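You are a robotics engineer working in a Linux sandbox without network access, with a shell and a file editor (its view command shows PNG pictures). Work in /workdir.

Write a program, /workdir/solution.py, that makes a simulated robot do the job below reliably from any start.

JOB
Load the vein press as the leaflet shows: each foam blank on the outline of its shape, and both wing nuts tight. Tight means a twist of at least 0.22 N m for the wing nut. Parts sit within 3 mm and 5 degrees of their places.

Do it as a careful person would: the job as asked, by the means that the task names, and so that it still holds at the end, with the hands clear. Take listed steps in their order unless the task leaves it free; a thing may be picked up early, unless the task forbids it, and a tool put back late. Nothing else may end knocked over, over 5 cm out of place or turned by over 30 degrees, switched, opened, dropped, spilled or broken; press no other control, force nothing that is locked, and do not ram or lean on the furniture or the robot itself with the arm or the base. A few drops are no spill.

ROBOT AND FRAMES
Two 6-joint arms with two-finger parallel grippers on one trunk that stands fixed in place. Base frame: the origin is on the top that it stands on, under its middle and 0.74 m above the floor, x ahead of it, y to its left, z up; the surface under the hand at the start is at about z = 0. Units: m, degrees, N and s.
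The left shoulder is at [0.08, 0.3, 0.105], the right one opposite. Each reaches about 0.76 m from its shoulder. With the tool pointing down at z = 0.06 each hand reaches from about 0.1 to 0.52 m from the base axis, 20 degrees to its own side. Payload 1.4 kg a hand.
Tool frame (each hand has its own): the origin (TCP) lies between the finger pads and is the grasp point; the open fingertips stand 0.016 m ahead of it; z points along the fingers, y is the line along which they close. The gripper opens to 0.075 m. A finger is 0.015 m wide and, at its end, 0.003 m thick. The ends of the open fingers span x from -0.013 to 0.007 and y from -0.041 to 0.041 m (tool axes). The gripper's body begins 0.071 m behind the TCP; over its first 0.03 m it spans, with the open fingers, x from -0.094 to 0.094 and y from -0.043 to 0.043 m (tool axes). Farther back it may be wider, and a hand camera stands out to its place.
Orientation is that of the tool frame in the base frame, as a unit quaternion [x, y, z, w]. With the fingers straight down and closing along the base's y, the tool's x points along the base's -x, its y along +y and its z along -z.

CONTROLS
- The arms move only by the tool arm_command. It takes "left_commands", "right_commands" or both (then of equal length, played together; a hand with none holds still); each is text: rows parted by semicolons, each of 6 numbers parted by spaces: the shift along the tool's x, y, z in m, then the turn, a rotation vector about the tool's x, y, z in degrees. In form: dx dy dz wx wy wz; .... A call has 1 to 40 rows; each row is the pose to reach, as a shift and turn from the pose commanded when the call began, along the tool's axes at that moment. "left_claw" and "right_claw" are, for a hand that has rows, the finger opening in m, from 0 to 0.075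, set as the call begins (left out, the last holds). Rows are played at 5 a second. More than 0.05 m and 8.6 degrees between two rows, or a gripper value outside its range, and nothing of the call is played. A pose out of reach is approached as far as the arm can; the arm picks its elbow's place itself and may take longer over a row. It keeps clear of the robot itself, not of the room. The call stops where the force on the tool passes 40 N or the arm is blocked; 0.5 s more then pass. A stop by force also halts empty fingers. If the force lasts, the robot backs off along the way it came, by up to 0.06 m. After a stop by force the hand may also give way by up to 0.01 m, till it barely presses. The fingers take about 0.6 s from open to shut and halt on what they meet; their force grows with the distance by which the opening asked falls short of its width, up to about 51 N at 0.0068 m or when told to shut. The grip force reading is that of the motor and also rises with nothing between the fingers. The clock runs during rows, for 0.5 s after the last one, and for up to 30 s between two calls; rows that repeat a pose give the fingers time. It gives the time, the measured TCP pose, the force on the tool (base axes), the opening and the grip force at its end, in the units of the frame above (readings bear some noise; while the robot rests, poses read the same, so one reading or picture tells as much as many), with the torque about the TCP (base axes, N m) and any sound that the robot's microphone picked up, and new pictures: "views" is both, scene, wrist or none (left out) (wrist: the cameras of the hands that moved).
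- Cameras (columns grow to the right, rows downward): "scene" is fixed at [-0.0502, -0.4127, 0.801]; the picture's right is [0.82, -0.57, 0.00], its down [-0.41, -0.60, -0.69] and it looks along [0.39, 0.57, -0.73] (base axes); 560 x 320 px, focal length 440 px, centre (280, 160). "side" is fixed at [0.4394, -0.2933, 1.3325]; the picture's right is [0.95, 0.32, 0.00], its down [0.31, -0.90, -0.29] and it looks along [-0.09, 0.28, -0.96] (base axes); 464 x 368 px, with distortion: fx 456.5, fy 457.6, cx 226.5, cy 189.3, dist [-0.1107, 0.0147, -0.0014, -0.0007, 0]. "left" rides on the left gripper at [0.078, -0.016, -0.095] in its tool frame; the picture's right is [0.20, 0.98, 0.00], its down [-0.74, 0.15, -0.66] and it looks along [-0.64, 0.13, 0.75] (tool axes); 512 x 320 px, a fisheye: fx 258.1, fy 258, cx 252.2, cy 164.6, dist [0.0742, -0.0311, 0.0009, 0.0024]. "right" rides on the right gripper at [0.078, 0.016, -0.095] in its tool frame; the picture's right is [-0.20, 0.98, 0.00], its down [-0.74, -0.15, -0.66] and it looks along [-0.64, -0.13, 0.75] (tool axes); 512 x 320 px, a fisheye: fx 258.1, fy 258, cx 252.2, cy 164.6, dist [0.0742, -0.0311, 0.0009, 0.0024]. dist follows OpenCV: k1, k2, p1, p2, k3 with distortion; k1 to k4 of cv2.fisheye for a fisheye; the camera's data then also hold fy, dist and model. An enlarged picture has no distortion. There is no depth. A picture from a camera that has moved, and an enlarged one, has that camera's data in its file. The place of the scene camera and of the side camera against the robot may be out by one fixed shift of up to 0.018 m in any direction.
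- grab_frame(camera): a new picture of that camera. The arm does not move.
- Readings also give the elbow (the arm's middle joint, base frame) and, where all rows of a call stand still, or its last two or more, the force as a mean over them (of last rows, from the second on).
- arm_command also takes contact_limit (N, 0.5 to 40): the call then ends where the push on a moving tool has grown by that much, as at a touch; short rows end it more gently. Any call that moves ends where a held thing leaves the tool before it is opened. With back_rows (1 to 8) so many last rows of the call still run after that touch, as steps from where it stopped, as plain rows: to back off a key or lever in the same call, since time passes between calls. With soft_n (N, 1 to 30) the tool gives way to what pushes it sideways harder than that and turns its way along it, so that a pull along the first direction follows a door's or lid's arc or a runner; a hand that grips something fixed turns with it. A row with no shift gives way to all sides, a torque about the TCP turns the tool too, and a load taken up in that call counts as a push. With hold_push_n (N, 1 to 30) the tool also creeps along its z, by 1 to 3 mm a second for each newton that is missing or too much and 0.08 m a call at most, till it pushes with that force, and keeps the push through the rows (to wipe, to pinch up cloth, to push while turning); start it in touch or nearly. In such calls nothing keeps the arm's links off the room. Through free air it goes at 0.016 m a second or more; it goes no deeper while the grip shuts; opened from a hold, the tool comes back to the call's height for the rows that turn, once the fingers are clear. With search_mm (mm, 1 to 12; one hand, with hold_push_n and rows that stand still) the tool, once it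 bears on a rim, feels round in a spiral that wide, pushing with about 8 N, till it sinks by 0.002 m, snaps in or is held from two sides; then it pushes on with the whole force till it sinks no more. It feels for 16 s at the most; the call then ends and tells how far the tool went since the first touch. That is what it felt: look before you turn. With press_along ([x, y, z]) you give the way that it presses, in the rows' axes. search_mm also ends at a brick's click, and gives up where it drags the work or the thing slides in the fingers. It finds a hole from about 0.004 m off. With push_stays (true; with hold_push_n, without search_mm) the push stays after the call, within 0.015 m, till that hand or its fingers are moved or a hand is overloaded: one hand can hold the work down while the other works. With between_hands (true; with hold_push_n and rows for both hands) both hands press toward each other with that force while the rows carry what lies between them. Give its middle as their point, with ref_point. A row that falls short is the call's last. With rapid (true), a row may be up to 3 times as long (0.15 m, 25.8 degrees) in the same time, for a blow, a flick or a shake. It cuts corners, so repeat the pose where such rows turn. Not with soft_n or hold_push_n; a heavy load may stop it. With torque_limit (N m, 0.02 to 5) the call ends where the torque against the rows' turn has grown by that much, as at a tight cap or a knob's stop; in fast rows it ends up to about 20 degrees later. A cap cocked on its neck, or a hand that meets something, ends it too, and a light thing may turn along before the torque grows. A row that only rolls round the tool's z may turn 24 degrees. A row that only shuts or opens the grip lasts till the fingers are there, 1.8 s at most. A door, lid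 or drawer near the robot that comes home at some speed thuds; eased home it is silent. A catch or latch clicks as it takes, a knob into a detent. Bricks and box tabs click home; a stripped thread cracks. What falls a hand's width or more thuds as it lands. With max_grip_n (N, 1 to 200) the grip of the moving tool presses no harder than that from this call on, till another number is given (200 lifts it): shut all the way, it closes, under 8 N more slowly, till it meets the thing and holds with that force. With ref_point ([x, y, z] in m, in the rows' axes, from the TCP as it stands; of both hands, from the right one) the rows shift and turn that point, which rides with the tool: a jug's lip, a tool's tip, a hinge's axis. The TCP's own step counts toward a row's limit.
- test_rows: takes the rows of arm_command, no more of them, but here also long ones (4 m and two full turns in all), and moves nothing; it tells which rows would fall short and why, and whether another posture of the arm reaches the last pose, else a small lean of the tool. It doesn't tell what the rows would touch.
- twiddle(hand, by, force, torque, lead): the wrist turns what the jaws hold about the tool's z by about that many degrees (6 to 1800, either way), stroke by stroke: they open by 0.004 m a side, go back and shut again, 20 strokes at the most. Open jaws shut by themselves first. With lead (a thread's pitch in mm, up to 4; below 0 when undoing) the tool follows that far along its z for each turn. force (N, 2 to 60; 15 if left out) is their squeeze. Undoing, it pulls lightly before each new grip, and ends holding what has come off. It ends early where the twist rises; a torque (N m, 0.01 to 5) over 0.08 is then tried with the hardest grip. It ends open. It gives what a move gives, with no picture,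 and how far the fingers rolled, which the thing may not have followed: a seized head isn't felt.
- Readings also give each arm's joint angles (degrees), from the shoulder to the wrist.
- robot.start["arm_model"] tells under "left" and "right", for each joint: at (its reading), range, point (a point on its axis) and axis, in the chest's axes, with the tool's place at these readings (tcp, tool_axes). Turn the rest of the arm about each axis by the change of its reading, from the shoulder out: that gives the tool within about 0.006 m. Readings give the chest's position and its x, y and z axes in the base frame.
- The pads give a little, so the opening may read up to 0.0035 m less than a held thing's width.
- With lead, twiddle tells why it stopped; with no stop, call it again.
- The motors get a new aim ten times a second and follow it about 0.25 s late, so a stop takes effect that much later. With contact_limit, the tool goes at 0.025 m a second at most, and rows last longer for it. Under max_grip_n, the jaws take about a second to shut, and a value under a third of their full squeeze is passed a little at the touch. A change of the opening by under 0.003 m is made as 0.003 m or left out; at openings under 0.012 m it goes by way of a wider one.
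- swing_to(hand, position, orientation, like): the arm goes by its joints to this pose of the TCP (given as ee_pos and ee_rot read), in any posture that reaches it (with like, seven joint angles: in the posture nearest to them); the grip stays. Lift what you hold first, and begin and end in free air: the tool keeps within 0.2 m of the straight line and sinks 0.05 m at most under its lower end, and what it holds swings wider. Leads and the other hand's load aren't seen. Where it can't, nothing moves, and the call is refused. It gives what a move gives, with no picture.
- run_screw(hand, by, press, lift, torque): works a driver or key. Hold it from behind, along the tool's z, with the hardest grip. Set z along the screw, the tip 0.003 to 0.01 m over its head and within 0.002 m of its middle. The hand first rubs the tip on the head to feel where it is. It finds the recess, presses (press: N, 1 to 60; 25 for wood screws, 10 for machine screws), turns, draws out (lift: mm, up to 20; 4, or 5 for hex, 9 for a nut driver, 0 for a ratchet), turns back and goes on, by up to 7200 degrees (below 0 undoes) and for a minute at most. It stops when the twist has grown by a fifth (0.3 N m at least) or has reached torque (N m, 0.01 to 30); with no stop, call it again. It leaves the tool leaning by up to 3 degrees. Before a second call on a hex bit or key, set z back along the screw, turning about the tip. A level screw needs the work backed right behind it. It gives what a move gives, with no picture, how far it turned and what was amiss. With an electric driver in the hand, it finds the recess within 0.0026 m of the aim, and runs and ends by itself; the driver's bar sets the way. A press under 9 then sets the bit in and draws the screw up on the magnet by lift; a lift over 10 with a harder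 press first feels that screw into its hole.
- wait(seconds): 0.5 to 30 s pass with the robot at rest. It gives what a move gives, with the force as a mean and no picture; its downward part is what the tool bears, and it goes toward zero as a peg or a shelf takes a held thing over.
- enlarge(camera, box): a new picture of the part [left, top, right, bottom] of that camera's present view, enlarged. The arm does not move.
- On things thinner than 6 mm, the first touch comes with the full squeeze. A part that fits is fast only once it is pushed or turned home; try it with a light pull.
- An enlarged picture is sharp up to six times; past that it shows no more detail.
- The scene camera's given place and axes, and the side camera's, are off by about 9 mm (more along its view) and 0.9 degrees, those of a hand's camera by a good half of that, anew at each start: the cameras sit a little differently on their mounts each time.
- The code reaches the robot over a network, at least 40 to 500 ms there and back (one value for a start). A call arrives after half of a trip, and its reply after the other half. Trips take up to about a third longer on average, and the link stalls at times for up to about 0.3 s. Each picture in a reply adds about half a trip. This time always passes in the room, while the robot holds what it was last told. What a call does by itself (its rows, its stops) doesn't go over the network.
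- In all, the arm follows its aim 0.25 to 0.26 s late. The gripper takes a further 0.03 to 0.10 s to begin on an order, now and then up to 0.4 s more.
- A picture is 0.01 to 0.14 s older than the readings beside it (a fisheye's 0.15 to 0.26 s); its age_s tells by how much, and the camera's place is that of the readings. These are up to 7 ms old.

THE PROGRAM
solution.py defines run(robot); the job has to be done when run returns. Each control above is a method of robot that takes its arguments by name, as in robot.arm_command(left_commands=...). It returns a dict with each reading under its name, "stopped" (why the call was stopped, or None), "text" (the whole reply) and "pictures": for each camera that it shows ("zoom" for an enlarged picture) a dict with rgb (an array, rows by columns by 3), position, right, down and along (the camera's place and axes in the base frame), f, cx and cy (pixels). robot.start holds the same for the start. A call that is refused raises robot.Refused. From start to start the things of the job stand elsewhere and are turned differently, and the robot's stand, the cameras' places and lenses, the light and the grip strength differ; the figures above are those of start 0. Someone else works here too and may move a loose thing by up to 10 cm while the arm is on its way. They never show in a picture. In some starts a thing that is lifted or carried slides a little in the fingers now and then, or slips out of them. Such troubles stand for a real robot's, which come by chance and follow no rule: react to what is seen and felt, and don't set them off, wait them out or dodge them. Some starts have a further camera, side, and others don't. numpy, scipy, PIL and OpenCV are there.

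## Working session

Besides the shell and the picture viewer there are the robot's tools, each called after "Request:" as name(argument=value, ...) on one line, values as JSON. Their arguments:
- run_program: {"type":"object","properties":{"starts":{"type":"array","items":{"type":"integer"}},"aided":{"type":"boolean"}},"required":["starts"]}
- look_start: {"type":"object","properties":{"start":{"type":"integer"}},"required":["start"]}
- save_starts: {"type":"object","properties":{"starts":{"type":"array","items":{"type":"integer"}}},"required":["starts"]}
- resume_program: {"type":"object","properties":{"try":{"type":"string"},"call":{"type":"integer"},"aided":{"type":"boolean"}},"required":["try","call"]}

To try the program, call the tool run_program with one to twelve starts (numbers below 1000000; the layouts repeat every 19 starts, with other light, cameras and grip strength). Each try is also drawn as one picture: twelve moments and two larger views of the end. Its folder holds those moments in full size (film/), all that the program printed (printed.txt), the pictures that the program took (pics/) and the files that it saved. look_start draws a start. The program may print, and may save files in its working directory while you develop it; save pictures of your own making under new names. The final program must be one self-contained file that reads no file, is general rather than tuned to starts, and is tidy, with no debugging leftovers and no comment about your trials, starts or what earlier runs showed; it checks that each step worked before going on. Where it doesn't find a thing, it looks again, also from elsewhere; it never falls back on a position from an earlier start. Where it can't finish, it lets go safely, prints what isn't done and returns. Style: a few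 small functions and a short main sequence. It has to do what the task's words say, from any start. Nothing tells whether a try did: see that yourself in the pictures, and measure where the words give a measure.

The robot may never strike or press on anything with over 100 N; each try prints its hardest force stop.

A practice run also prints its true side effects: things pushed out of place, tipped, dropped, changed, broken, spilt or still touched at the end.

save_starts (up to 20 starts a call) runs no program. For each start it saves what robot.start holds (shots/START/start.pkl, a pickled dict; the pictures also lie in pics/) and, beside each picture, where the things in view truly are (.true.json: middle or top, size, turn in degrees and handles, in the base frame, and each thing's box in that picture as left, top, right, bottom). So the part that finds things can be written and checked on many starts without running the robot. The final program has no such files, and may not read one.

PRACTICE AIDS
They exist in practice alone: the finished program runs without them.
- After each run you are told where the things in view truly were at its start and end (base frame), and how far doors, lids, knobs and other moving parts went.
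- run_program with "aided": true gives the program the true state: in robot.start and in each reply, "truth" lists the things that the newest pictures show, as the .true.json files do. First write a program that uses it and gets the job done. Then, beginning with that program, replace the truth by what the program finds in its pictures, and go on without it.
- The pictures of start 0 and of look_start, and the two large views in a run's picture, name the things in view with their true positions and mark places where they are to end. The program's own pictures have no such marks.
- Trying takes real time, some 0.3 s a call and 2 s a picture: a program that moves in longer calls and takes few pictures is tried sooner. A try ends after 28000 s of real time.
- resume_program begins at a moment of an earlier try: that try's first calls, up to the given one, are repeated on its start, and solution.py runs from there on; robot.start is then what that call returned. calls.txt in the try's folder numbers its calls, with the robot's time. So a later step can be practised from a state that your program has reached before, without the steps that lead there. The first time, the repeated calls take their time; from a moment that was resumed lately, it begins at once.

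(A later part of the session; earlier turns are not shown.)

```bash
cd /workdir; cat dev/harness.py
```

```text
"""Dev harness: loads src, records calls, saves overlays, compares with the truth."""
import glob,pickle,time,os,traceback,sys
for _f in sorted(glob.glob('/workdir/src/[a-z]_*.py')): exec(compile(open(_f).read(),_f,'exec'))
np.set_printoptions(precision=1,suppress=True,linewidth=170)
from PIL import Image
LOG=open('log.txt','w',buffering=1)
NT=[0]
def say(*a):
    print(*a,file=LOG)
    if a[0] is not None and isinstance(a[0],str) and a[0]=='TROUBLE':
        NT[0]+=1
        if NT[0]>12: raise RuntimeError('too many troubles')
_init=Scene.__init__
def init(self,robot):
    _init(self,robot); robot.parts=self.parts
Scene.__init__=init
class Rec:
    def __init__(s,robot): s.r=robot;s.start=robot.start;s.Refused=robot.Refused;s.n=0;s.parts=[];s.fresh=[];s.truth={};s.t=0;s.log=[];s.note(robot.start)
    def note(s,o):
        s.t=o.get('t',s.t)
        if o.get('truth'):
            s.fresh=o['truth']; held=[p.name.split()[0] for p in getattr(s,'parts',[]) if isinstance(p.parent,Arm)]
            for t in s.fresh:
                if 'yaw' not in t: continue
                L=s.truth.setdefault(t['name'],[]); c=np.array(t['centre']); two='nut' in t['name'] or 'washer' in t['name'] or 'plug' in t['name'] or 'pot' in t['name']
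                d=[norm(c-x) for x in L]
                if not L or (two and min(d)>.004 and len(L)<2): L.append(c); continue
                k=int(np.argmin(d))
                if d[k]>.004 and not any(h in t['name'] for h in held) and 'plug' not in t['name']: say('MOVED #%d'%s.n,t['name'],L[k]*1e3,'->',c*1e3,t['yaw'],t['tilt'])
                L[k]=c
    def __getattr__(s,n):
        if n.startswith('__'): raise AttributeError(n)
        def f(**kw):
            o=getattr(s.r,n)(**kw); s.n+=1; s.note(o)
            if o.get('stopped') or n in('twiddle',): say('  #',s.n,n,o.get('stopped'),o['text'][:300].replace('\n',' | ') if n=='twiddle' else '')
            for k in o:
                if 'sound' in k or 'heard' in k: say('  #',s.n,k,o[k])
            return o
        return f
def overlay(pic,items,scale=1,gamma=1):
    im=cv2.resize((255*(pic.rgb/255)**gamma).astype(np.uint8),None,fx=scale,fy=scale,interpolation=cv2.INTER_CUBIC)
    for shape,T,others in items:
        e,o=visible_edges(pic,shape,T,others)
        if len(e):
            for (x,y),k in zip((pic.project(carry(T,e[:,0]))+.5)*scale-.5,o): cv2.circle(im,(int(x*8),int(y*8)),6,(0,255,255) if k else (255,0,255),-1,cv2.LINE_AA,3)
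    return im
def Ttruth(t,part):
    T=turn('z',t['yaw']*DEG); T[:3,3]=t['centre']; return T@shift(*-part.shape.middle)
UNITS=np.r_[[DEG]*3,[MM]*3]
FRAME=[np.eye(4)]
def truth_of(R,p):
    c=carry(inv(FRAME[0])@p.T,p.shape.middle)
    ts=[t for t in getattr(R,'fresh',[]) if p.name.split()[-1 if p.name in('press base','board') else 0] in t['name'] and 'leaflet' not in t['name'] and 'yaw' in t]
    return min(ts,key=lambda t:norm(t['centre']-c)) if ts else None
def err(R,p):
    t=truth_of(R,p)
    if t is None: return None
    if p.shape is BASE and abs((math.degrees(math.atan2(p.T[1,0],p.T[0,0]))-t['yaw']+180)%360-180)<10: FRAME[0]=p.T@inv(Ttruth(t,p))
    T=inv(FRAME[0])@p.T
    d=(carry(T,p.shape.middle+([.001,-.002,0] if p.shape is LEAF else np.zeros(3)))-t['centre'])*1e3
    m=360 if p.shape in KEYED+BLANKS else 180
    return np.r_[d,(math.degrees(math.atan2(T[1,0],T[0,0]))-t['yaw']+m/2)%m-m/2]
def report(scene,part,goal):
    """true place of the held part against the base, and the believed one"""
    R=scene.arms[0].robot; arm=part.parent
    if not R.fresh: return
    R.grab_frame(camera=arm.hand)
    tb,tp=truth_of(R,scene.base),truth_of(R,part)
    rel=inv(scene.base.T)@part.T
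    bel=np.r_[carry(rel,part.shape.middle+([.001,-.002,0] if part.shape is LEAF else np.zeros(3)))*1e3,math.degrees(math.atan2(rel[1,0],rel[0,0])),math.degrees(math.acos(min(1,rel[2,2])))]
    tr=None if not(tb and tp) else np.r_[carry(inv(Ttruth(tb,scene.base)),tp['centre'])*1e3,(tp['yaw']-tb['yaw']+180)%360-180,tp['tilt']]
    say('   #%d REPORT'%R.n,part.name,'believed',bel,'true',tr)
_track=Scene.track
def track(self,arm,picture,thing,guess=None,enough=.6):
    before=inv(arm.camera.T)@thing.T
    q=_track(self,arm,picture,thing,guess,enough)
    if q is not None and thing.name!='finger' and getattr(self,'verbose',True):
        R=arm.robot; d=twist_of(inv(before)@inv(arm.camera.T)@thing.T)
        if picture.bend is None or (q<.6 and thing is not self.board) or norm(d[3:])>.004:
            say('   #%d %s %s %s q%.2f moved'%(R.n,arm.hand[0],'wide' if picture.bend is not None else 'zoom',thing.name,q),np.r_[d[:3]/DEG,d[3:]/MM],'err',err(R,thing))
    if getattr(self,'verbose',True) and thing.name!='finger' and (picture.bend is None or not os.path.exists('ov/%04d.jpg'%arm.robot.n)):
        os.makedirs('ov',exist_ok=True)
        if thing.shape is NUT and picture.bend is None and q: pickle.dump((picture.rgb.astype(np.uint8),picture.f,picture.centre,picture.tan,inv(arm.camera.T)@thing.T,[inv(arm.camera.T)@f.T for f in arm.fingers],q),open('ov/nut%04d.pkl'%arm.robot.n,'wb'))
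        Image.fromarray(overlay(picture,[(p.outline or p.shape,inv(arm.camera.T)@p.T,self.hiders(arm,p)+[(o.shape,inv(arm.camera.T)@o.T,0) for o in self.known() if o.parent is p]) for p in self.known()])).save('ov/%04d.jpg'%arm.robot.n,quality=92)
    return q
Scene.track=track
def dump(scene,name):
    R=scene.arms[0].robot
    for a in scene.arms: a.robot=None
    shapes={id(v):k for k,v in globals().items() if isinstance(v,Shape)}; shapes.update({id(f):('FINGERS',i) for i,f in enumerate(FINGERS)})
    shapes.update({id(globals()[k]):k for k in 'TAN SLATE TEAL CREAM BLUE SILVER STEEL GREEN RED BLACK GOLD'.split()})
    if hasattr(scene,'goal'): scene.goal=tuple(scene.goal)
    class P(pickle.Pickler):
        def persistent_id(s,o): return shapes.get(id(o))
    with open('%s.pkl'%name,'wb') as f: P(f).dump((R.n,scene))
    for a in scene.arms: a.robot=R
    say('== checkpoint',name,'call',R.n,'t',R.t)
def restore(R,path):
    class U(pickle.Unpickler):
        def persistent_load(s,k): return FINGERS[k[1]] if isinstance(k,tuple) else globals()[k]
    R.n,scene=U(open(path,'rb')).load()
    for a in scene.arms: a.robot=R
    R.parts=scene.parts
    for a in scene.arms: a.__dict__.setdefault('force',200)
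    if hasattr(scene,'goal'): scene.goal=Goal(*scene.goal)
    return scene
def stock(scene):
    R=scene.arms[0].robot
    say('offsets',[a.errors[:6]/DEG for a in scene.arms])
    for p in [scene.board]+scene.parts: say('  ',p.name,None if p.local is None else (np.round(p.T[:3,3]*1e3),round(math.degrees(math.atan2(p.T[1,0],p.T[0,0]))),round(float(p.keyed),1),err(R,p)))
def nuts(R): say('      nuts',[(t['centre'],t['yaw'],t['tilt'],t['foot_top_z']) for t in getattr(R,'fresh',[]) if 'nut' in t['name']])
main=run
def full(robot):
    R=Rec(robot); t0=time.time()
    try: main(R)
    except Exception: say(traceback.format_exc()); print('CRASH',traceback.format_exc().splitlines()[-1])
    say('END calls',R.n,'t',R.t,'real',round(time.time()-t0))
```

```bash
cd /workdir; cat src/a_geom.py src/b_parts.py src/c_see.py
```

```text
import itertools
import math
from collections import namedtuple
from contextlib import suppress

import cv2
import numpy as np
from scipy.spatial import ConvexHull
from scipy.spatial.transform import Rotation

MM, DEG = 1e-3, math.pi / 180
inv, norm = np.linalg.inv, np.linalg.norm


# ---------------------------------------------------------------- poses

def pose(twist):
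    """The 4 x 4 pose for a rotation vector followed by a position."""
    T = np.eye(4)
    T[:3, :3] = cv2.Rodrigues(np.array(twist[:3], float))[0]
    T[:3, 3] = twist[3:]
    return T


def twist_of(T):
    return np.r_[Rotation.from_matrix(T[:3, :3]).as_rotvec(), T[:3, 3]]


def shift(x=0.0, y=0.0, z=0.0):
    T = np.eye(4)
    T[:3, 3] = x, y, z
    return T


def turn(axis, angle):
    i, j = {"x": (1, 2), "y": (2, 0), "z": (0, 1)}[axis]
    T = np.eye(4)
    T[i, i] = T[j, j] = math.cos(angle)
    T[j, i] = math.sin(angle)
    T[i, j] = -T[j, i]
    return T


def carry(T, points):
    return np.asarray(points) @ T[:3, :3].T + T[:3, 3]


def adjoint(T):
    """Takes a twist in the frame T to the frame in which T is given."""
    A = np.zeros((6, 6))
    A[:3, :3] = A[3:, 3:] = T[:3, :3]
    A[3:, :3] = np.cross(T[:3, 3], T[:3, :3].T).T
    return A


def heading(T):
    return math.atan2(T[1, 0], T[0, 0])


def unit(v):
    return v / (norm(v, axis=-1, keepdims=True) + 1e-12)


DOWN = turn("y", math.pi)


# ---------------------------------------------------------------- shapes

def edge(a, b, face1, face2):
    """Points along an edge: each with its stretch of the edge and the normals of the two faces."""
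    n = int(np.clip(round(norm(b - a) / (2 * MM)), 1, 40))
    return [(a + (b - a) * (i + 0.5) / n, (b - a) / n, face1, face2) for i in range(n)]


def rim(x, y, radius, height):
    """The same for both mouths of a round hole."""
    return [(np.array([x + radius * u, y + radius * v, z]) * MM, np.array([-v, u, 0]) * radius * 0.4 * MM,
             (0, 0, up), (0, 0, up)) for u, v in ring(1, 16) for z, up in ((0, -1), (height, 1))]


class Shape:
    """A union of convex bodies, given by their corners in mm, with round holes (x, y, radius, height)."""

    def __init__(self, *bodies, holes=()):
        planes, edges = [], []
        for corners in bodies:
            hull = ConvexHull(np.asarray(corners, float) * MM)
            planes.append(hull.equations[np.unique(hull.equations.round(5) + 0.0, axis=0, return_index=True)[1]])
            for (i, k), j in np.ndenumerate(hull.neighbors):
                faces = hull.equations[[i, j], :3]
                if i < j and faces[0] @ faces[1] < 0.99999:
                    edges += edge(*hull.points[np.delete(hull.simplices[i], k)], *faces)
        self.planes = np.concatenate(planes)
        self.firsts = np.cumsum([0] + [len(p) for p in planes[:-1]])
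        self.corners = np.concatenate(bodies) * MM
        edges = np.array(edges)
        points = np.r_[self.corners, edges[:, 0]]
        self.cloud = points[np.unique((points / (3 * MM)).round(), axis=0, return_index=True)[1]]
        self.middle = (points.min(0) + points.max(0)) / 2
        self.radius = norm(points - self.middle, axis=1).max()
        aside = (edges[:, 2] - edges[:, 3]) * 0.3 * MM
        bare = np.minimum(self.distance(edges[:, 0] + aside), self.distance(edges[:, 0] - aside)) > -1e-6
        self.edges = np.concatenate([edges[bare]] + [rim(*hole) for hole in holes])

    def top_only(self):
        """The same shape, to be matched by its top face alone."""
        top = self.edges[self.edges[:, 0, 2] > self.corners[:, 2].max() - 1e-6]
        sides = top[:, 2:, 2] < 0.5
        top[:, 2:][sides] = top[:, 2:][sides] * 0.01 - [0, 0, 1]
        self.edges = top
        return self

    def squashed(self, along, width):
        """The same convex shape, pressed to that width along a direction."""
        share = max(0, 1 - width / np.ptp(self.corners @ along))
        return Shape((self.corners - share * np.outer((self.corners - self.middle) @ along, along)) / MM)

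    def distance(self, points):
        """How far the points are outside, at the least."""
        heights = self.planes[:, :3] @ points.T + self.planes[:, 3:]
        return np.maximum.reduceat(heights, self.firsts).min(0)

    def hides(self, eye, points, grow):
        """Which of the points lie behind the shape, grown by that much."""
        room = grow - self.planes[:, 3:] - self.planes[:, :3] @ eye[:, None]
        rate = self.planes[:, :3] @ (points - eye).T
        reach = room / np.where(rate == 0, 1e-12, rate)
        enter = np.maximum.reduceat(np.where(rate < 0, reach, 0), self.firsts)
        leave = np.minimum.reduceat(np.where(rate >= 0, reach, 1), self.firsts)
        return (np.maximum(enter, 0) < np.minimum(leave, 1)).any(0)


def ring(radius, n=24, x=0.0, y=0.0):
    angles = np.arange(n) * 2 * math.pi / n
    return np.c_[x + radius * np.cos(angles), y + radius * np.sin(angles)]


def box(xs, ys, zs):
    return np.array(list(itertools.product(xs, ys, zs)), float)


def prism(outline, *heights):
    return np.array([(x, y, z) for x, y in outline for z in heights])


def lathe(*profile, x=0.0, y=0.0, n=24):
    return np.concatenate([prism(ring(radius, n, x, y), z) for radius, z in profile])


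# ---------------------------------------------------------------- the parts, in mm, each standing on its z = 0

def blank(*half_widths):
    return Shape(prism([(x, side * y) for x, y in zip(STATIONS, half_widths) for side in (1, -1)], 0, 3))


def slab(length, width, height):
    return box((-length / 2, length / 2), (-width / 2, width / 2), (0, height))


def finger(side):
    """A finger in the tool's axes, with its pad at y = 0; only its last 50 mm are matched with pictures."""
    cuts = [box((x, 7), (side * inner, side * outer), (z,)) for z, x, inner, outer in (
        (16, -4, 0, 2.8), (2.6, -16.2, 0, 5.2), (-11.2, -28.6, 0.8, 7.6), (-39, -54.1, 2.6, 19.2),
        (-47, -70, 3, 24), (-52, -92, 3, 27), (-66, -92, 3, 27))]
    shape = Shape(*[np.r_[a, b] for a, b in zip(cuts, cuts[1:])])
    shape.edges = shape.edges[shape.edges[:, 0, 2] > -34 * MM]
    return shape


FINGERS = finger(1), finger(-1)
PALM = Shape(box((-96, 13), (-48, 48), (-60, -95)))
WRIST = Shape(box((-96, -12), (-32, 32), (-95, -135)), lathe((85, -135), (85, -205), x=-44, n=8),
              box((-12, 90), (-25, 25), (-111, -129)),
              [(x, y, z) for x, z in ((66, -104), (85, -88), (107, -115), (88, -132)) for y in (-32, 32)])
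POSTS, KEY = (-70, 70), (-54, 18)
POST_HOLES = [(x, 0, 4.6, 14) for x in POSTS]
WING = [(7, 2), (19.8, 9), (21.3, 20.2), (20.3, 22.4), (18.1, 23.8), (14, 23.8), (11.7, 22.8), (7, 12.1)]
STATIONS = (-44, -40, -35, -28, -20, -12, -4, 4, 12, 20, 28, 35, 40, 44)

BOARD = Shape(slab(640, 300, 9))
RODS = [lathe((4, 12), (4, 93), (3, 94), x=x, n=16) for x in POSTS]
PLATE, STUDS = Shape(slab(190, 80, 12)), Shape(*RODS)
BASE = Shape(slab(190, 80, 12), lathe((3, 10), (3, 54), (1, 57), x=KEY[0], y=KEY[1], n=16), *RODS)
MOULD = Shape(slab(170, 56, 14), holes=POST_HOLES + [(*KEY, 3.6, 14)])
PALE_MOULD = Shape(slab(170, 56, 14), holes=POST_HOLES + [(*KEY, 3.6, 14)]).top_only()
BAR = Shape(slab(170, 32, 14), holes=POST_HOLES).top_only()
LEAF = blank(1.4, 7.5, 12.1, 16.7, 20, 21.8, 21.9, 20.7, 18.4, 15.3, 11.4, 7.4, 4.3, 1.4)
PETAL = blank(1.4, 3.7, 6.4, 9.9, 13.8, 17.3, 20.4, 22.8, 24, 23.7, 21.4, 17.1, 11.8, 1.4)
WASHER = Shape(lathe((11, 0), (11, 9)), holes=[(0, 0, 4.6, 9)])
NUT = Shape(lathe((8, 0), (8.5, 0.5), (8.5, 12.5), (8, 13)),
            *[[(side * x, y, z) for x, z in WING for y in (-1.9, 1.9)] for side in (1, -1)], holes=[(0, 0, 4.5, 13)])
SLABS, KEYED, BLANKS = (MOULD, PALE_MOULD, BAR), (BASE, MOULD, PALE_MOULD), (LEAF, PETAL)

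TABLE = Shape(box((-900, 900), (-900, 900), (-200, 0)))
BACKDROP = Shape([(x, y, z) for x, z in ((4, 0), (135, 280), (300, 280), (300, 0)) for y in (-400, 400)],
                 *[box((-60, 300), (side * 460, side * 900), (0, 270)) for side in (1, -1)])
STANDS = Shape(*[lathe((4, 9), (4, 17), x=x, y=-275, n=8) for x in (-179, -249)],
               *[box((x - 11, x + 11), (-202, -138), (9, 17)) for x in (-135, -225)])
UNSEEN = Shape(box((0, 900), (-900, 900), (0, 125)), box((440, 900), (-900, 900), (0, 280)))
MAST = Shape(box((-120, 50), (-50, 50), (0, 900)))

BOARD_TOP, STAND_TOP, POST_TOP, HOVER = 9 * MM, 17 * MM, 94 * MM, 45 * MM
SEAT, PITCH, FIRST_TURN, WINGS_CLEAR = 85 * MM, 1.25 * MM, 140 * DEG, 59 * MM
SNUG, TWIST, WRIST_STIFFNESS = 0.2, 0.5, 0.14 / DEG
UPRIGHT = np.eye(4)
LYING = shift(z=8.5 * MM) @ turn("x", 90 * DEG) @ shift(z=-12 * MM)

# Colours against the board's, as ranges of log(red / green), log(green / blue) and log(brightness).
TAN = (-0.06, 0.07), (-0.09, 0.12), (-1.0, 0.6)
SLATE = (-0.45, -0.17), (-0.65, -0.33), (-1.4, -0.02)
TEAL = (-1.5, -0.35), (-0.5, 0.1), (-1.5, 0.5)
CREAM = (-0.19, -0.03), (-0.25, -0.06), (-0.7, 0.8)
BLUE = (-1.0, -0.2), (-1.4, -0.52), (-1.5, 0.5)
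SILVER = (-0.27, -0.09), (-0.5, -0.23), (-0.45, 1.0)
STEEL = (-0.35, -0.03), (-0.55, -0.12), (-1.0, 1.0)
GREEN = (-3.0, -0.6), (0.05, 2.0), (-2.0, 0.3)
RED = (0.7, 3.5), (-1.5, 0.1), (-2.0, 0.3)
BLACK = (-0.35, 0.08), (-0.55, 0.0), (-3.5, -0.62)
GOLD = (-0.15, 0.6), (0.15, 3.0), (-2.0, 0.8)


# ---------------------------------------------------------------- pictures

class Picture:
    """A hand camera's picture, fisheye or enlarged; points are given in the camera's own axes."""

    def __init__(self, data, tan=None):
        self.rgb = np.asarray(data["rgb"], np.float32)
        self.size = np.array(self.rgb.shape[1::-1])
        self.f = np.array([data["f"], data.get("fy", data["f"])])
        self.centre = np.array([data["cx"], data["cy"]]) - 0.5
        self.bend = np.r_[data["dist"][3::-1], 1.0] if data.get("model") == "fisheye" else None
        self.tan = self.board_colour(tan)

    def board_colour(self, known):
        """The board's colour, by which all others are judged."""
        logs = np.log(self.rgb.reshape(-1, 3)[::7] + 4)
        red, yellow = logs[:, 0] - logs[:, 1], logs[:, 1] - logs[:, 2]
        tan = (red > 0.03) & (red < 0.35) & (yellow > 0.2) & (yellow < 0.6) & (logs[:, 1] > 4.2)
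        if tan.mean() > 0.08:
            return np.median(logs[tan], 0)
        return np.log([190, 160, 112]) if known is None else known

    def project(self, points):
        if self.bend is None:
            return points[:, :2] / np.maximum(points[:, 2:], 1e-4) * self.f + self.centre
        angle = np.arctan2(norm(points[:, :2], axis=1), points[:, 2])
        radius = angle * np.polyval(self.bend, np.minimum(angle ** 2, 2))
        return unit(points[:, :2]) * radius[:, None] * self.f + self.centre

    def rays(self, pixels):
        flat = (pixels - self.centre) / self.f
        if self.bend is None:
            return np.c_[flat, np.ones(len(flat))]
        radius = angle = norm(flat, axis=1)
        for _ in range(4):
            angle = radius / np.polyval(self.bend, angle ** 2)
        return np.c_[unit(flat) * np.sin(angle)[:, None], np.cos(angle)]

    def shows(self, points, border=3):
        pixels = self.project(points)
        return (points[:, 2] > 0.02) & (pixels > border).all(1) & (pixels < self.size - 1 - border).all(1)

    def at(self, pixels):
        return cv2.remap(self.rgb, pixels.astype(np.float32), None, cv2.INTER_LINEAR, borderMode=cv2.BORDER_REPLICATE)

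    def likeness(self, rgb, colour):
        """From 0 to 1: how well the samples lie within the colour's ranges."""
        red, green, blue = np.moveaxis(np.log(rgb + 4) - self.tan, -1, 0)
        inside = [np.minimum(value - low, high - value) / soft for value, (low, high), soft in
                  zip((red - green, green - blue, (red + green + blue) / 3), colour, (0.05, 0.07, 0.25))]
        return np.clip(0.5 + np.min(inside, 0), 0, 1)


def visible_edges(picture, shape, T, others):
    """The shape's edge points that the camera sees, and which of them lie on its outline."""
    eye = inv(T)[:3, 3]
    edges = shape.edges
    front = np.einsum("nkj,nj->nk", edges[:, 2:], eye - edges[:, 0]) > 0
    bend = np.einsum("nj,nj->n", edges[:, 2], edges[:, 3])
    outline = front[:, 0] != front[:, 1]
    keep = outline | front.all(1) & ((bend < 0.8) | (bend == 1))
    keep[keep] = picture.shows(carry(T, edges[keep, 0]))
    keep[keep] = ~shape.hides(eye, edges[keep, 0], -0.1 * MM)
    for other, place, grow in others:
        into = inv(place) @ T
        points = edges[keep, 0] + unit(eye - edges[keep, 0]) * 2 * MM
        keep[keep] = ~other.hides(carry(into, eye), carry(into, points), grow)
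    return edges[keep], outline[keep]


def visible_pieces(picture, pieces, T, others):
    """The same for a body of several pieces (shape, colour, place), with the colour's ranges for each point."""
    found = []
    for piece in pieces:
        shape, colour, at = piece
        rest = [(other[0], T @ other[2], 0.3 * MM) for other in pieces if other is not piece]
        edges, outline = visible_edges(picture, shape, T @ at, [*others, *rest])
        edges = edges @ at[:3, :3].T
        edges[:, 0] += at[:3, 3]
        found.append((edges, outline, np.broadcast_to(colour, (len(edges), 3, 2))))
    edges, outline, colours = map(np.concatenate, zip(*found))
    return edges, outline, colours.transpose(1, 2, 0)[..., None]


def edge_slopes(picture, edges, T):
    """For edge points: pixels, outward normals, lengths in pixels, and how a twist of the thing moves them outward."""
    points = carry(T, edges[:, 0])
    pixels = picture.project(points)
    flow = np.stack([picture.project(points + step) - pixels for step in T[:3, :3].T * 1e-5], 2) / 1e-5
    along = np.einsum("nij,nj->ni", flow, edges[:, 1])
    normals = unit(along[:, ::-1] * [1, -1])
    slopes = np.einsum("ni,nij->nj", normals, flow)
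    side = np.where(np.einsum("nj,nkj->n", slopes, edges[:, 2:]) < 0, -1, 1)[:, None]
    return pixels, normals * side, norm(along, axis=1), np.c_[np.cross(edges[:, 0], slopes), slopes] * side


def seek_edges(picture, pixels, normals, outline, colour, reach):
    """How far along its normal each edge shows in the picture, and how well it suits the colour."""
    step = max(0.75, reach / 8)
    offsets = np.arange(-11, 12) * step
    grid = pixels[:, None] + normals[:, None] * offsets[:, None]
    across = normals[:, None, ::-1] * [1, -1]
    rgb = (picture.at(grid) + picture.at(grid + across) + picture.at(grid - across)) / 3
    contrast = norm(rgb[:, 2:] - rgb[:, :-2], axis=2)
    like = picture.likeness(rgb, colour)
    inner, outer = np.maximum(like[:, :-6], like[:, 1:-5]), like[:, 6:]
    suits = np.where(outline[:, None], inner * (1 - 0.8 * outer), np.maximum(inner, outer))
    before, here, after = contrast[:, 1:-3], contrast[:, 2:-2], contrast[:, 3:-1]
    merit = ((here >= before) & (here > after) & (here > 9)) * np.sqrt(here) * (0.15 + suits)
    merit = merit * np.exp(-(offsets[3:-3] / reach) ** 2)
    best = np.arange(len(pixels)), merit.argmax(1)
    peak = 0.5 * (before - after)[best] / np.minimum((before - 2 * here + after)[best], -1e-6)
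    return offsets[3:-3][best[1]] + peak * step, np.where(merit[best] > 0, 0.15 + suits[best], 0)


def fit_shape(picture, pieces, T, spread, others=()):
    """Moves a body from the pose T, with that covariance, onto the picture's edges.

    Gives the pose, the picture's information about a further twist (matrix and vector),
    and the share of the outline that was found; None if too little is in view.
    """
    start, stiffness, reach = T, inv(spread), None
    for step in range(12):
        if step % 3 == 0:
            edges, outline, colour = visible_pieces(picture, pieces, T, others)
        if outline.sum() < 8:
            return None
        pixels, normals, lengths, slopes = edge_slopes(picture, edges, T)
        scale = np.median(norm(slopes[:, 3:], axis=1))
        if reach is None:
            reach = min(2.5 * np.sqrt(np.einsum("ni,ij,nj->n", slopes, spread, slopes).max()),
                        min(0.02, 0.6 * pieces[0][0].radius) * scale)
        noise = math.hypot(0.35, (0.12 if len(pieces) < 3 else 0.25) * MM * scale)
        reach = max(reach, 5 * noise)
        gaps, suits = seek_edges(picture, pixels, normals, outline, colour, reach)
        share = lengths / lengths.sum() * min(lengths.sum() / 8, 25) * np.where(outline, 1, 0.5)
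        away, twist = twist_of(inv(start) @ T), np.zeros(6)
        for width in (reach, reach / 2, max(reach / 4, 1.5 * noise)):
            weights = share * np.minimum(2 * suits, 1) / (1 + ((gaps - slopes @ twist) / width) ** 2) ** 2 / noise ** 2
            matrix, vector = slopes.T * weights @ slopes, slopes.T @ (weights * gaps)
            twist = np.linalg.solve(matrix + stiffness, vector - stiffness @ away)
        T = T @ pose(twist)
        if reach == 5 * noise and np.abs(slopes @ twist).max() < 0.5 * noise:
            break
        reach *= 0.65
    found = (np.abs(gaps - slopes @ twist) < 2.5 * noise) * np.minimum(2.5 * suits, 1)
    return T, matrix, vector - matrix @ twist, np.average(found[outline], weights=lengths[outline])
```

```bash
cd /workdir; cat src/d_belief.py src/e_chain.py src/f_arm.py
```

```text
# ---------------------------------------------------------------- what is known, and how well

class Belief:
    """A Kalman filter over the poses of the things and the errors of the arms and their cameras."""

    SIZE = 160

    def __init__(self):
        self.spread = np.zeros((self.SIZE, self.SIZE))
        self.members, self.used = [], 0

    def enrol(self, member, count):
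        self.members.append(member)
        self.used += count
        return slice(self.used - count, self.used)

    def forget(self, slot, spread):
        self.spread[slot, :] = self.spread[:, slot] = 0
        self.spread[slot, slot] = spread

    def between(self, frame, thing):
        """The thing's pose in the frame, and how the unknowns twist it."""
        T = thing.T
        return inv(frame.T) @ T, adjoint(inv(T)) @ (thing.jacobian() - frame.jacobian())

    def absorb(self, camera, thing, seen, matrix, vector):
        moved = np.zeros(self.SIZE)
        for _ in range(3):
            T, J = self.between(camera, thing)
            gain = self.spread @ J.T @ inv(np.eye(6) + matrix @ J @ self.spread @ J.T)
            step = gain @ (vector - matrix @ (twist_of(inv(seen) @ T) - J @ moved)) - moved
            for member in self.members:
                member.correct(step[member.slot])
            moved += step
        self.spread -= gain @ matrix @ J @ self.spread
        self.spread = (self.spread + self.spread.T) / 2


class Thing:
    """Something with a pose of its own, in the room or in the frame of a parent that carries it."""

    def __init__(self, belief, name, shape=None, colour=None):
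        self.belief, self.name, self.shape, self.colour = belief, name, shape, colour
        self.slot = belief.enrol(self, 6)
        self.parent, self.local, self.last, self.outline, self.keyed = None, None, None, None, 0.0

    @property
    def T(self):
        return self.local if self.parent is None else self.parent.T @ self.local

    def put(self, T, degrees, mm, parent=None):
        """Takes the thing to be at T, give or take so much about and along the room's axes."""
        self.parent, self.local = parent, T if parent is None else inv(parent.T) @ T
        self.belief.forget(self.slot, self.doubt(degrees, mm))

    def doubt(self, degrees, mm):
        axes = np.kron(np.eye(2), self.T[:3, :3])
        return axes.T * np.r_[np.broadcast_to(degrees, 3) * DEG, np.broadcast_to(mm, 3) * MM] ** 2 @ axes

    def loosen(self, degrees, mm):
        self.belief.spread[self.slot, self.slot] += self.doubt(degrees, mm)

    def jacobian(self):
        J = np.zeros((6, Belief.SIZE)) if self.parent is None else self.parent.jacobian()
        J[:, self.slot] = adjoint(self.T)
        return J

    def correct(self, step):
        if self.local is not None and step.any():
            self.local = self.local @ pose(step)


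# ---------------------------------------------------------------- the arms

class Chain:
    """The joints of one arm: a turn, three parallel bends, a side bend and a roll."""

    def __init__(self, start, hand):
        model, joints = start["arm_model"][hand], [0, 1, 3, 4, 5, 6]
        lift = np.array([0, 0, start["chest position"][2]])
        at, self.range = np.radians(model["at"])[joints], np.radians(model["range"])[joints]
        points, axes = np.array(model["point"])[joints] + lift, np.array(model["axis"])[joints]
        wrist = points[4] + axes[4] * (axes[4] @ (points[5] - points[4]))
        self.side = 1 if hand == "left" else -1
        self.foot = np.r_[points[0, :2], points[1, 2]]
        self.links = norm(np.diff([self.foot, *points[1:4], wrist], axis=0), axis=1)
        self.crook = math.acos((points[3, 2] - points[2, 2]) / self.links[2]) - at[1] - at[2]
        self.hand = shift(*np.array(model["tool_axes"]) @ (model["tcp"] + lift - wrist))

    def frames(self, q):
        """The frames of the six joints, and the tool's."""
        steps = (shift(*self.foot) @ turn("z", -self.side * q[0]),
                 shift(x=self.links[0]) @ turn("y", q[1]),
                 shift(z=self.links[1]) @ turn("y", q[2] + self.crook),
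                 shift(z=self.links[2]) @ turn("y", q[3] - self.crook),
                 shift(z=self.links[3]) @ turn("x", self.side * (math.pi / 2 - q[4])),
                 turn("z", -self.side * q[5]), self.hand)
        return list(itertools.accumulate(steps, np.matmul))

    def tool(self, q):
        return self.frames(q)[-1]

    def twists(self, q):
        """How each joint moves the tool: turn and shift at the base's origin."""
        frames = np.array(self.frames(q)[:6])
        axes = frames[range(6), :3, [2, 1, 1, 1, 0, 2]] * np.array([-self.side, 1, 1, 1, -self.side, -self.side])[:, None]
        return np.c_[axes, np.cross(frames[:, :3, 3], axes)].T

    def solve(self, T):
        """The joint angles for a tool pose, or None if it is too far."""
        x, y, z = T[:3, 3] - T[:3, :3] @ self.hand[:3, 3] - self.foot
        heading = math.atan2(y, x)
        R = turn("z", -heading) @ T
        pitch = (math.atan2(R[0, 2], R[2, 2]) + 1) % (2 * math.pi) - 1
        offset, upper, fore, wrist = self.links
        out, up = math.hypot(x, y) - offset - wrist * math.sin(pitch), z - wrist * math.cos(pitch)
        cosine = (out ** 2 + up ** 2 - upper ** 2 - fore ** 2) / (2 * upper * fore)
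        if abs(cosine) > 1:
            return None
        elbow = math.acos(cosine)
        shoulder = math.atan2(out, up) - math.atan2(fore * math.sin(elbow), upper + fore * cosine)
        R = turn("y", -pitch) @ R
        return np.array([-self.side * heading, shoulder, elbow - self.crook, pitch - shoulder - elbow + self.crook,
                         math.pi / 2 - self.side * math.atan2(-R[1, 2], R[2, 2]),
                         -self.side * math.atan2(-R[0, 1], R[0, 0])])

    def leeway(self, q):
        return min((q - self.range[:, 0]).min(), (self.range[:, 1] - q).min())


class Trouble(Exception):
    """A step did not go as it should."""


class Stiff(Trouble):
    """A turn was stopped by its twist."""


class Slipped(Trouble):
    """What was held has left the fingers."""


class Arm:
    """One arm. Its joints read some degrees off; the belief holds a steady and a passing part of that."""

    PASSING = np.array([0.25, 0.2, 0.2, 0.3, 0.25, 0.25]) * DEG
    SHAKE = np.outer(np.r_[np.linspace(1.4, 0.42, 10) * (-1) ** np.arange(10), 0], [0.5, 1, -1, 1, 1, 1]) * DEG

    def __init__(self, robot, belief, hand):
        self.robot, self.belief, self.hand = robot, belief, hand
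        self.chain, self.slot = Chain(robot.start, hand), belief.enrol(self, 12)
        belief.forget(self.slot, np.diag(np.r_[[2.5 * DEG] * 6, self.PASSING] ** 2))
        self.errors, self.sag, self.q, self.adrift, self.force = np.zeros(12), np.zeros(6), None, True, 200
        self.camera = Thing(belief, "camera")
        self.fingers = [Thing(belief, "finger", shape, BLACK) for shape in FINGERS]
        self.read(robot.start)
        shot = robot.start["pictures"][hand]
        self.aim, self.wide = self.q, Picture(shot)
        mount = shift(*shot["position"])
        mount[:3, :3] = Rotation.from_matrix(np.array([shot["right"], shot["down"], shot["along"]]).T).as_matrix()
        self.camera.put(mount, 0, 0, self)
        belief.forget(self.camera.slot, np.diag(np.r_[[0.3 * DEG] * 3, 3 * MM, 3 * MM, 7 * MM] ** 2))

    @property
    def offsets(self):
        return self.errors[:6] + self.errors[6:]

    @property
    def T(self):
        return self.chain.tool(self.q + self.offsets)

    def jacobian(self):
        J = np.zeros((6, Belief.SIZE))
        J[:, self.slot] = np.tile(self.chain.twists(self.q + self.offsets), 2)
        return J

    def correct(self, step):
        self.errors += step

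    def read(self, reply):
        self.reply = reply
        T = pose(np.r_[Rotation.from_quat(reply[self.hand + "_ee_rot"]).as_rotvec(), reply[self.hand + "_ee_pos"]])
        before, self.q = self.q, self.chain.solve(T)
        if self.q is None:
            self.q = np.radians(reply[self.hand + "_joint angles"])[[0, 1, 3, 4, 5, 6]]
        if before is not None:
            passing, kept = slice(self.slot.start + 6, self.slot.stop), math.exp(-norm(self.q - before) / (80 * DEG))
            self.errors[6:] *= kept
            self.belief.spread[passing] *= kept
            self.belief.spread[:, passing] *= kept
            self.belief.spread[passing, passing] += np.diag(self.PASSING ** 2 * (1 - kept ** 2))
        self.opening = reply[self.hand + "_grip_width"]
        for side, thing in zip((1, -1), self.fingers):
            thing.put(self.T @ shift(y=side * self.opening / 2), 0.02, 0.05, self)
        return reply

    def hand_shapes(self):
        return [(f.shape, f.T) for f in self.fingers] + [(PALM, self.T)]

    def joints_for(self, T, leeway=3 * DEG):
        """The true joint angles for a tool pose, if the arm can be told to take them."""
        q = self.chain.solve(T)
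        return q if q is not None and self.chain.leeway(q - self.offsets) > leeway else None

    def tell(self, control, **arguments):
        try:
            return self.read(control(**arguments))
        except self.robot.Refused as why:
            raise Trouble(why) from None

    def play(self, aims, claw=None, **options):
        """Commands these joint angles in turn. Raises Trouble if the arm is stopped on the way."""
        if claw is not None:
            options[self.hand + "_claw"] = float(claw)
        for first in range(0, len(aims), 40):
            origin, batch = inv(self.chain.tool(self.aim)), aims[first:first + 40]
            twists = [twist_of(origin @ self.chain.tool(q)) for q in batch]
            rows = ";".join(" ".join(f"{value:.6f}" for value in np.r_[t[3:], t[:3] / DEG]) for t in twists)
            reply = self.tell(self.robot.arm_command, **{self.hand + "_commands": rows}, **options)
            self.aim = batch[-1]
            if reply["stopped"] or any("out of reach" in key for key in reply):
                self.aim, self.adrift = self.q + self.sag, True
                why = reply["stopped"] or "out of reach"
                raise (Stiff if "torque grew" in why else Slipped if "left the tool" in why else Trouble)(why)
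        return reply

    def aim_for(self, q):
        return np.clip(q - self.offsets + self.sag, *(self.chain.range + [1.6 * DEG, -1.6 * DEG]).T)

    def between(self, first, last, stride=35 * MM):
        """Even steps from one set of joint angles to another, short enough for rows."""
        tools = [self.chain.tool(q) for q in np.linspace(first, last, 9)]
        steps = np.array([twist_of(inv(a) @ b) for a, b in zip(tools, tools[1:])])
        count = 8 * max(norm(steps[:, 3:], axis=1).max() / stride, norm(steps[:, :3], axis=1).max() / (7.5 * DEG))
        return list(np.linspace(first, last, int(count) + 2)[1:])

    def route(self, corners, stride=35 * MM, pause=0):
        """The aims that lead through these true joint angles."""
        aims = [self.aim]
        for q in corners:
            aims += self.between(aims[-1], self.aim_for(q), stride)
            aims += aims[-1:] * pause
        return aims[1:]

    def line(self, T, stride=10 * MM):
        """The aims that lead the tool straight to the pose T."""
        start = self.chain.tool(self.aim + self.offsets - self.sag)
        twist = twist_of(inv(start) @ T)
        count = int(max(norm(twist[3:]) / stride, norm(twist[:3]) / (7 * DEG))) + 1
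        corners = [self.chain.solve(start @ pose(twist * (i + 1) / count)) for i in range(count)]
        if any(q is None for q in corners):
            raise Trouble("out of reach")
        return self.route(corners)

    def slide(self, T, stride=10 * MM, shake=1.0, **options):
        """Goes straight to T and works off the joints' friction there by a fading shake."""
        aims = self.line(T, stride)
        return self.play(aims + (list(aims[-1] + shake * self.SHAKE) if shake else []), **options)

    def settle(self, T, within=0.7 * MM, **options):
        """Comes to rest at T in free air, learning how far the joints hang back."""
        trace = []
        for gain in (0.7, 0.7, 0.5, 0.4, 0.3, 0.3):
            self.slide(T, **options)
            self.sag += np.clip(gain * (self.aim - self.q - self.sag), -0.6 * DEG, 0.6 * DEG)
            trace.append(norm(self.T[:3, 3] - T[:3, 3]) / MM)
            if norm(self.T[:3, 3] - T[:3, 3]) < within:
                break
        say("      settle", within / MM, np.array(trace))

    def swing(self, q):
        """Goes by the robot's own planning, which also makes the command known again."""
        aim = self.aim_for(q)
        T = self.chain.tool(aim)
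        self.tell(self.robot.swing_to, hand=self.hand, position=T[:3, 3].tolist(),
                  orientation=Rotation.from_matrix(T[:3, :3]).as_quat().tolist())
        self.aim, self.adrift = aim, False

    def grip(self, opening, force=200):
        aim, rest, self.force = self.aim, self.q, force
        try:
            self.play([aim] * 7, claw=opening, max_grip_n=force)
        except Slipped:  # foam that gives way is taken for that, too
            self.aim = rest
            self.play([aim] * 5)

    def shoot(self, point=None, radius=None):
        """A picture from the hand's camera, enlarged round a point in the room if one is given."""
        if point is None:
            self.wide = picture = Picture(self.robot.grab_frame(camera=self.hand)["pictures"][self.hand], self.wide.tan)
            return picture
        local = carry(inv(self.camera.T), [point])
        half = np.clip(radius / norm(local) * self.wide.f[0], 45, 150)
        middle = np.clip(self.wide.project(local)[0], 20, self.wide.size - 20)
        extent = np.minimum(half, np.minimum(middle, self.wide.size - middle))
        box_ = np.r_[middle - extent, middle + extent].round().astype(int).tolist()
        picture = Picture(self.robot.enlarge(camera=self.hand, box=box_)["pictures"]["zoom"])
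        picture.tan = self.wide.tan
        return picture
```

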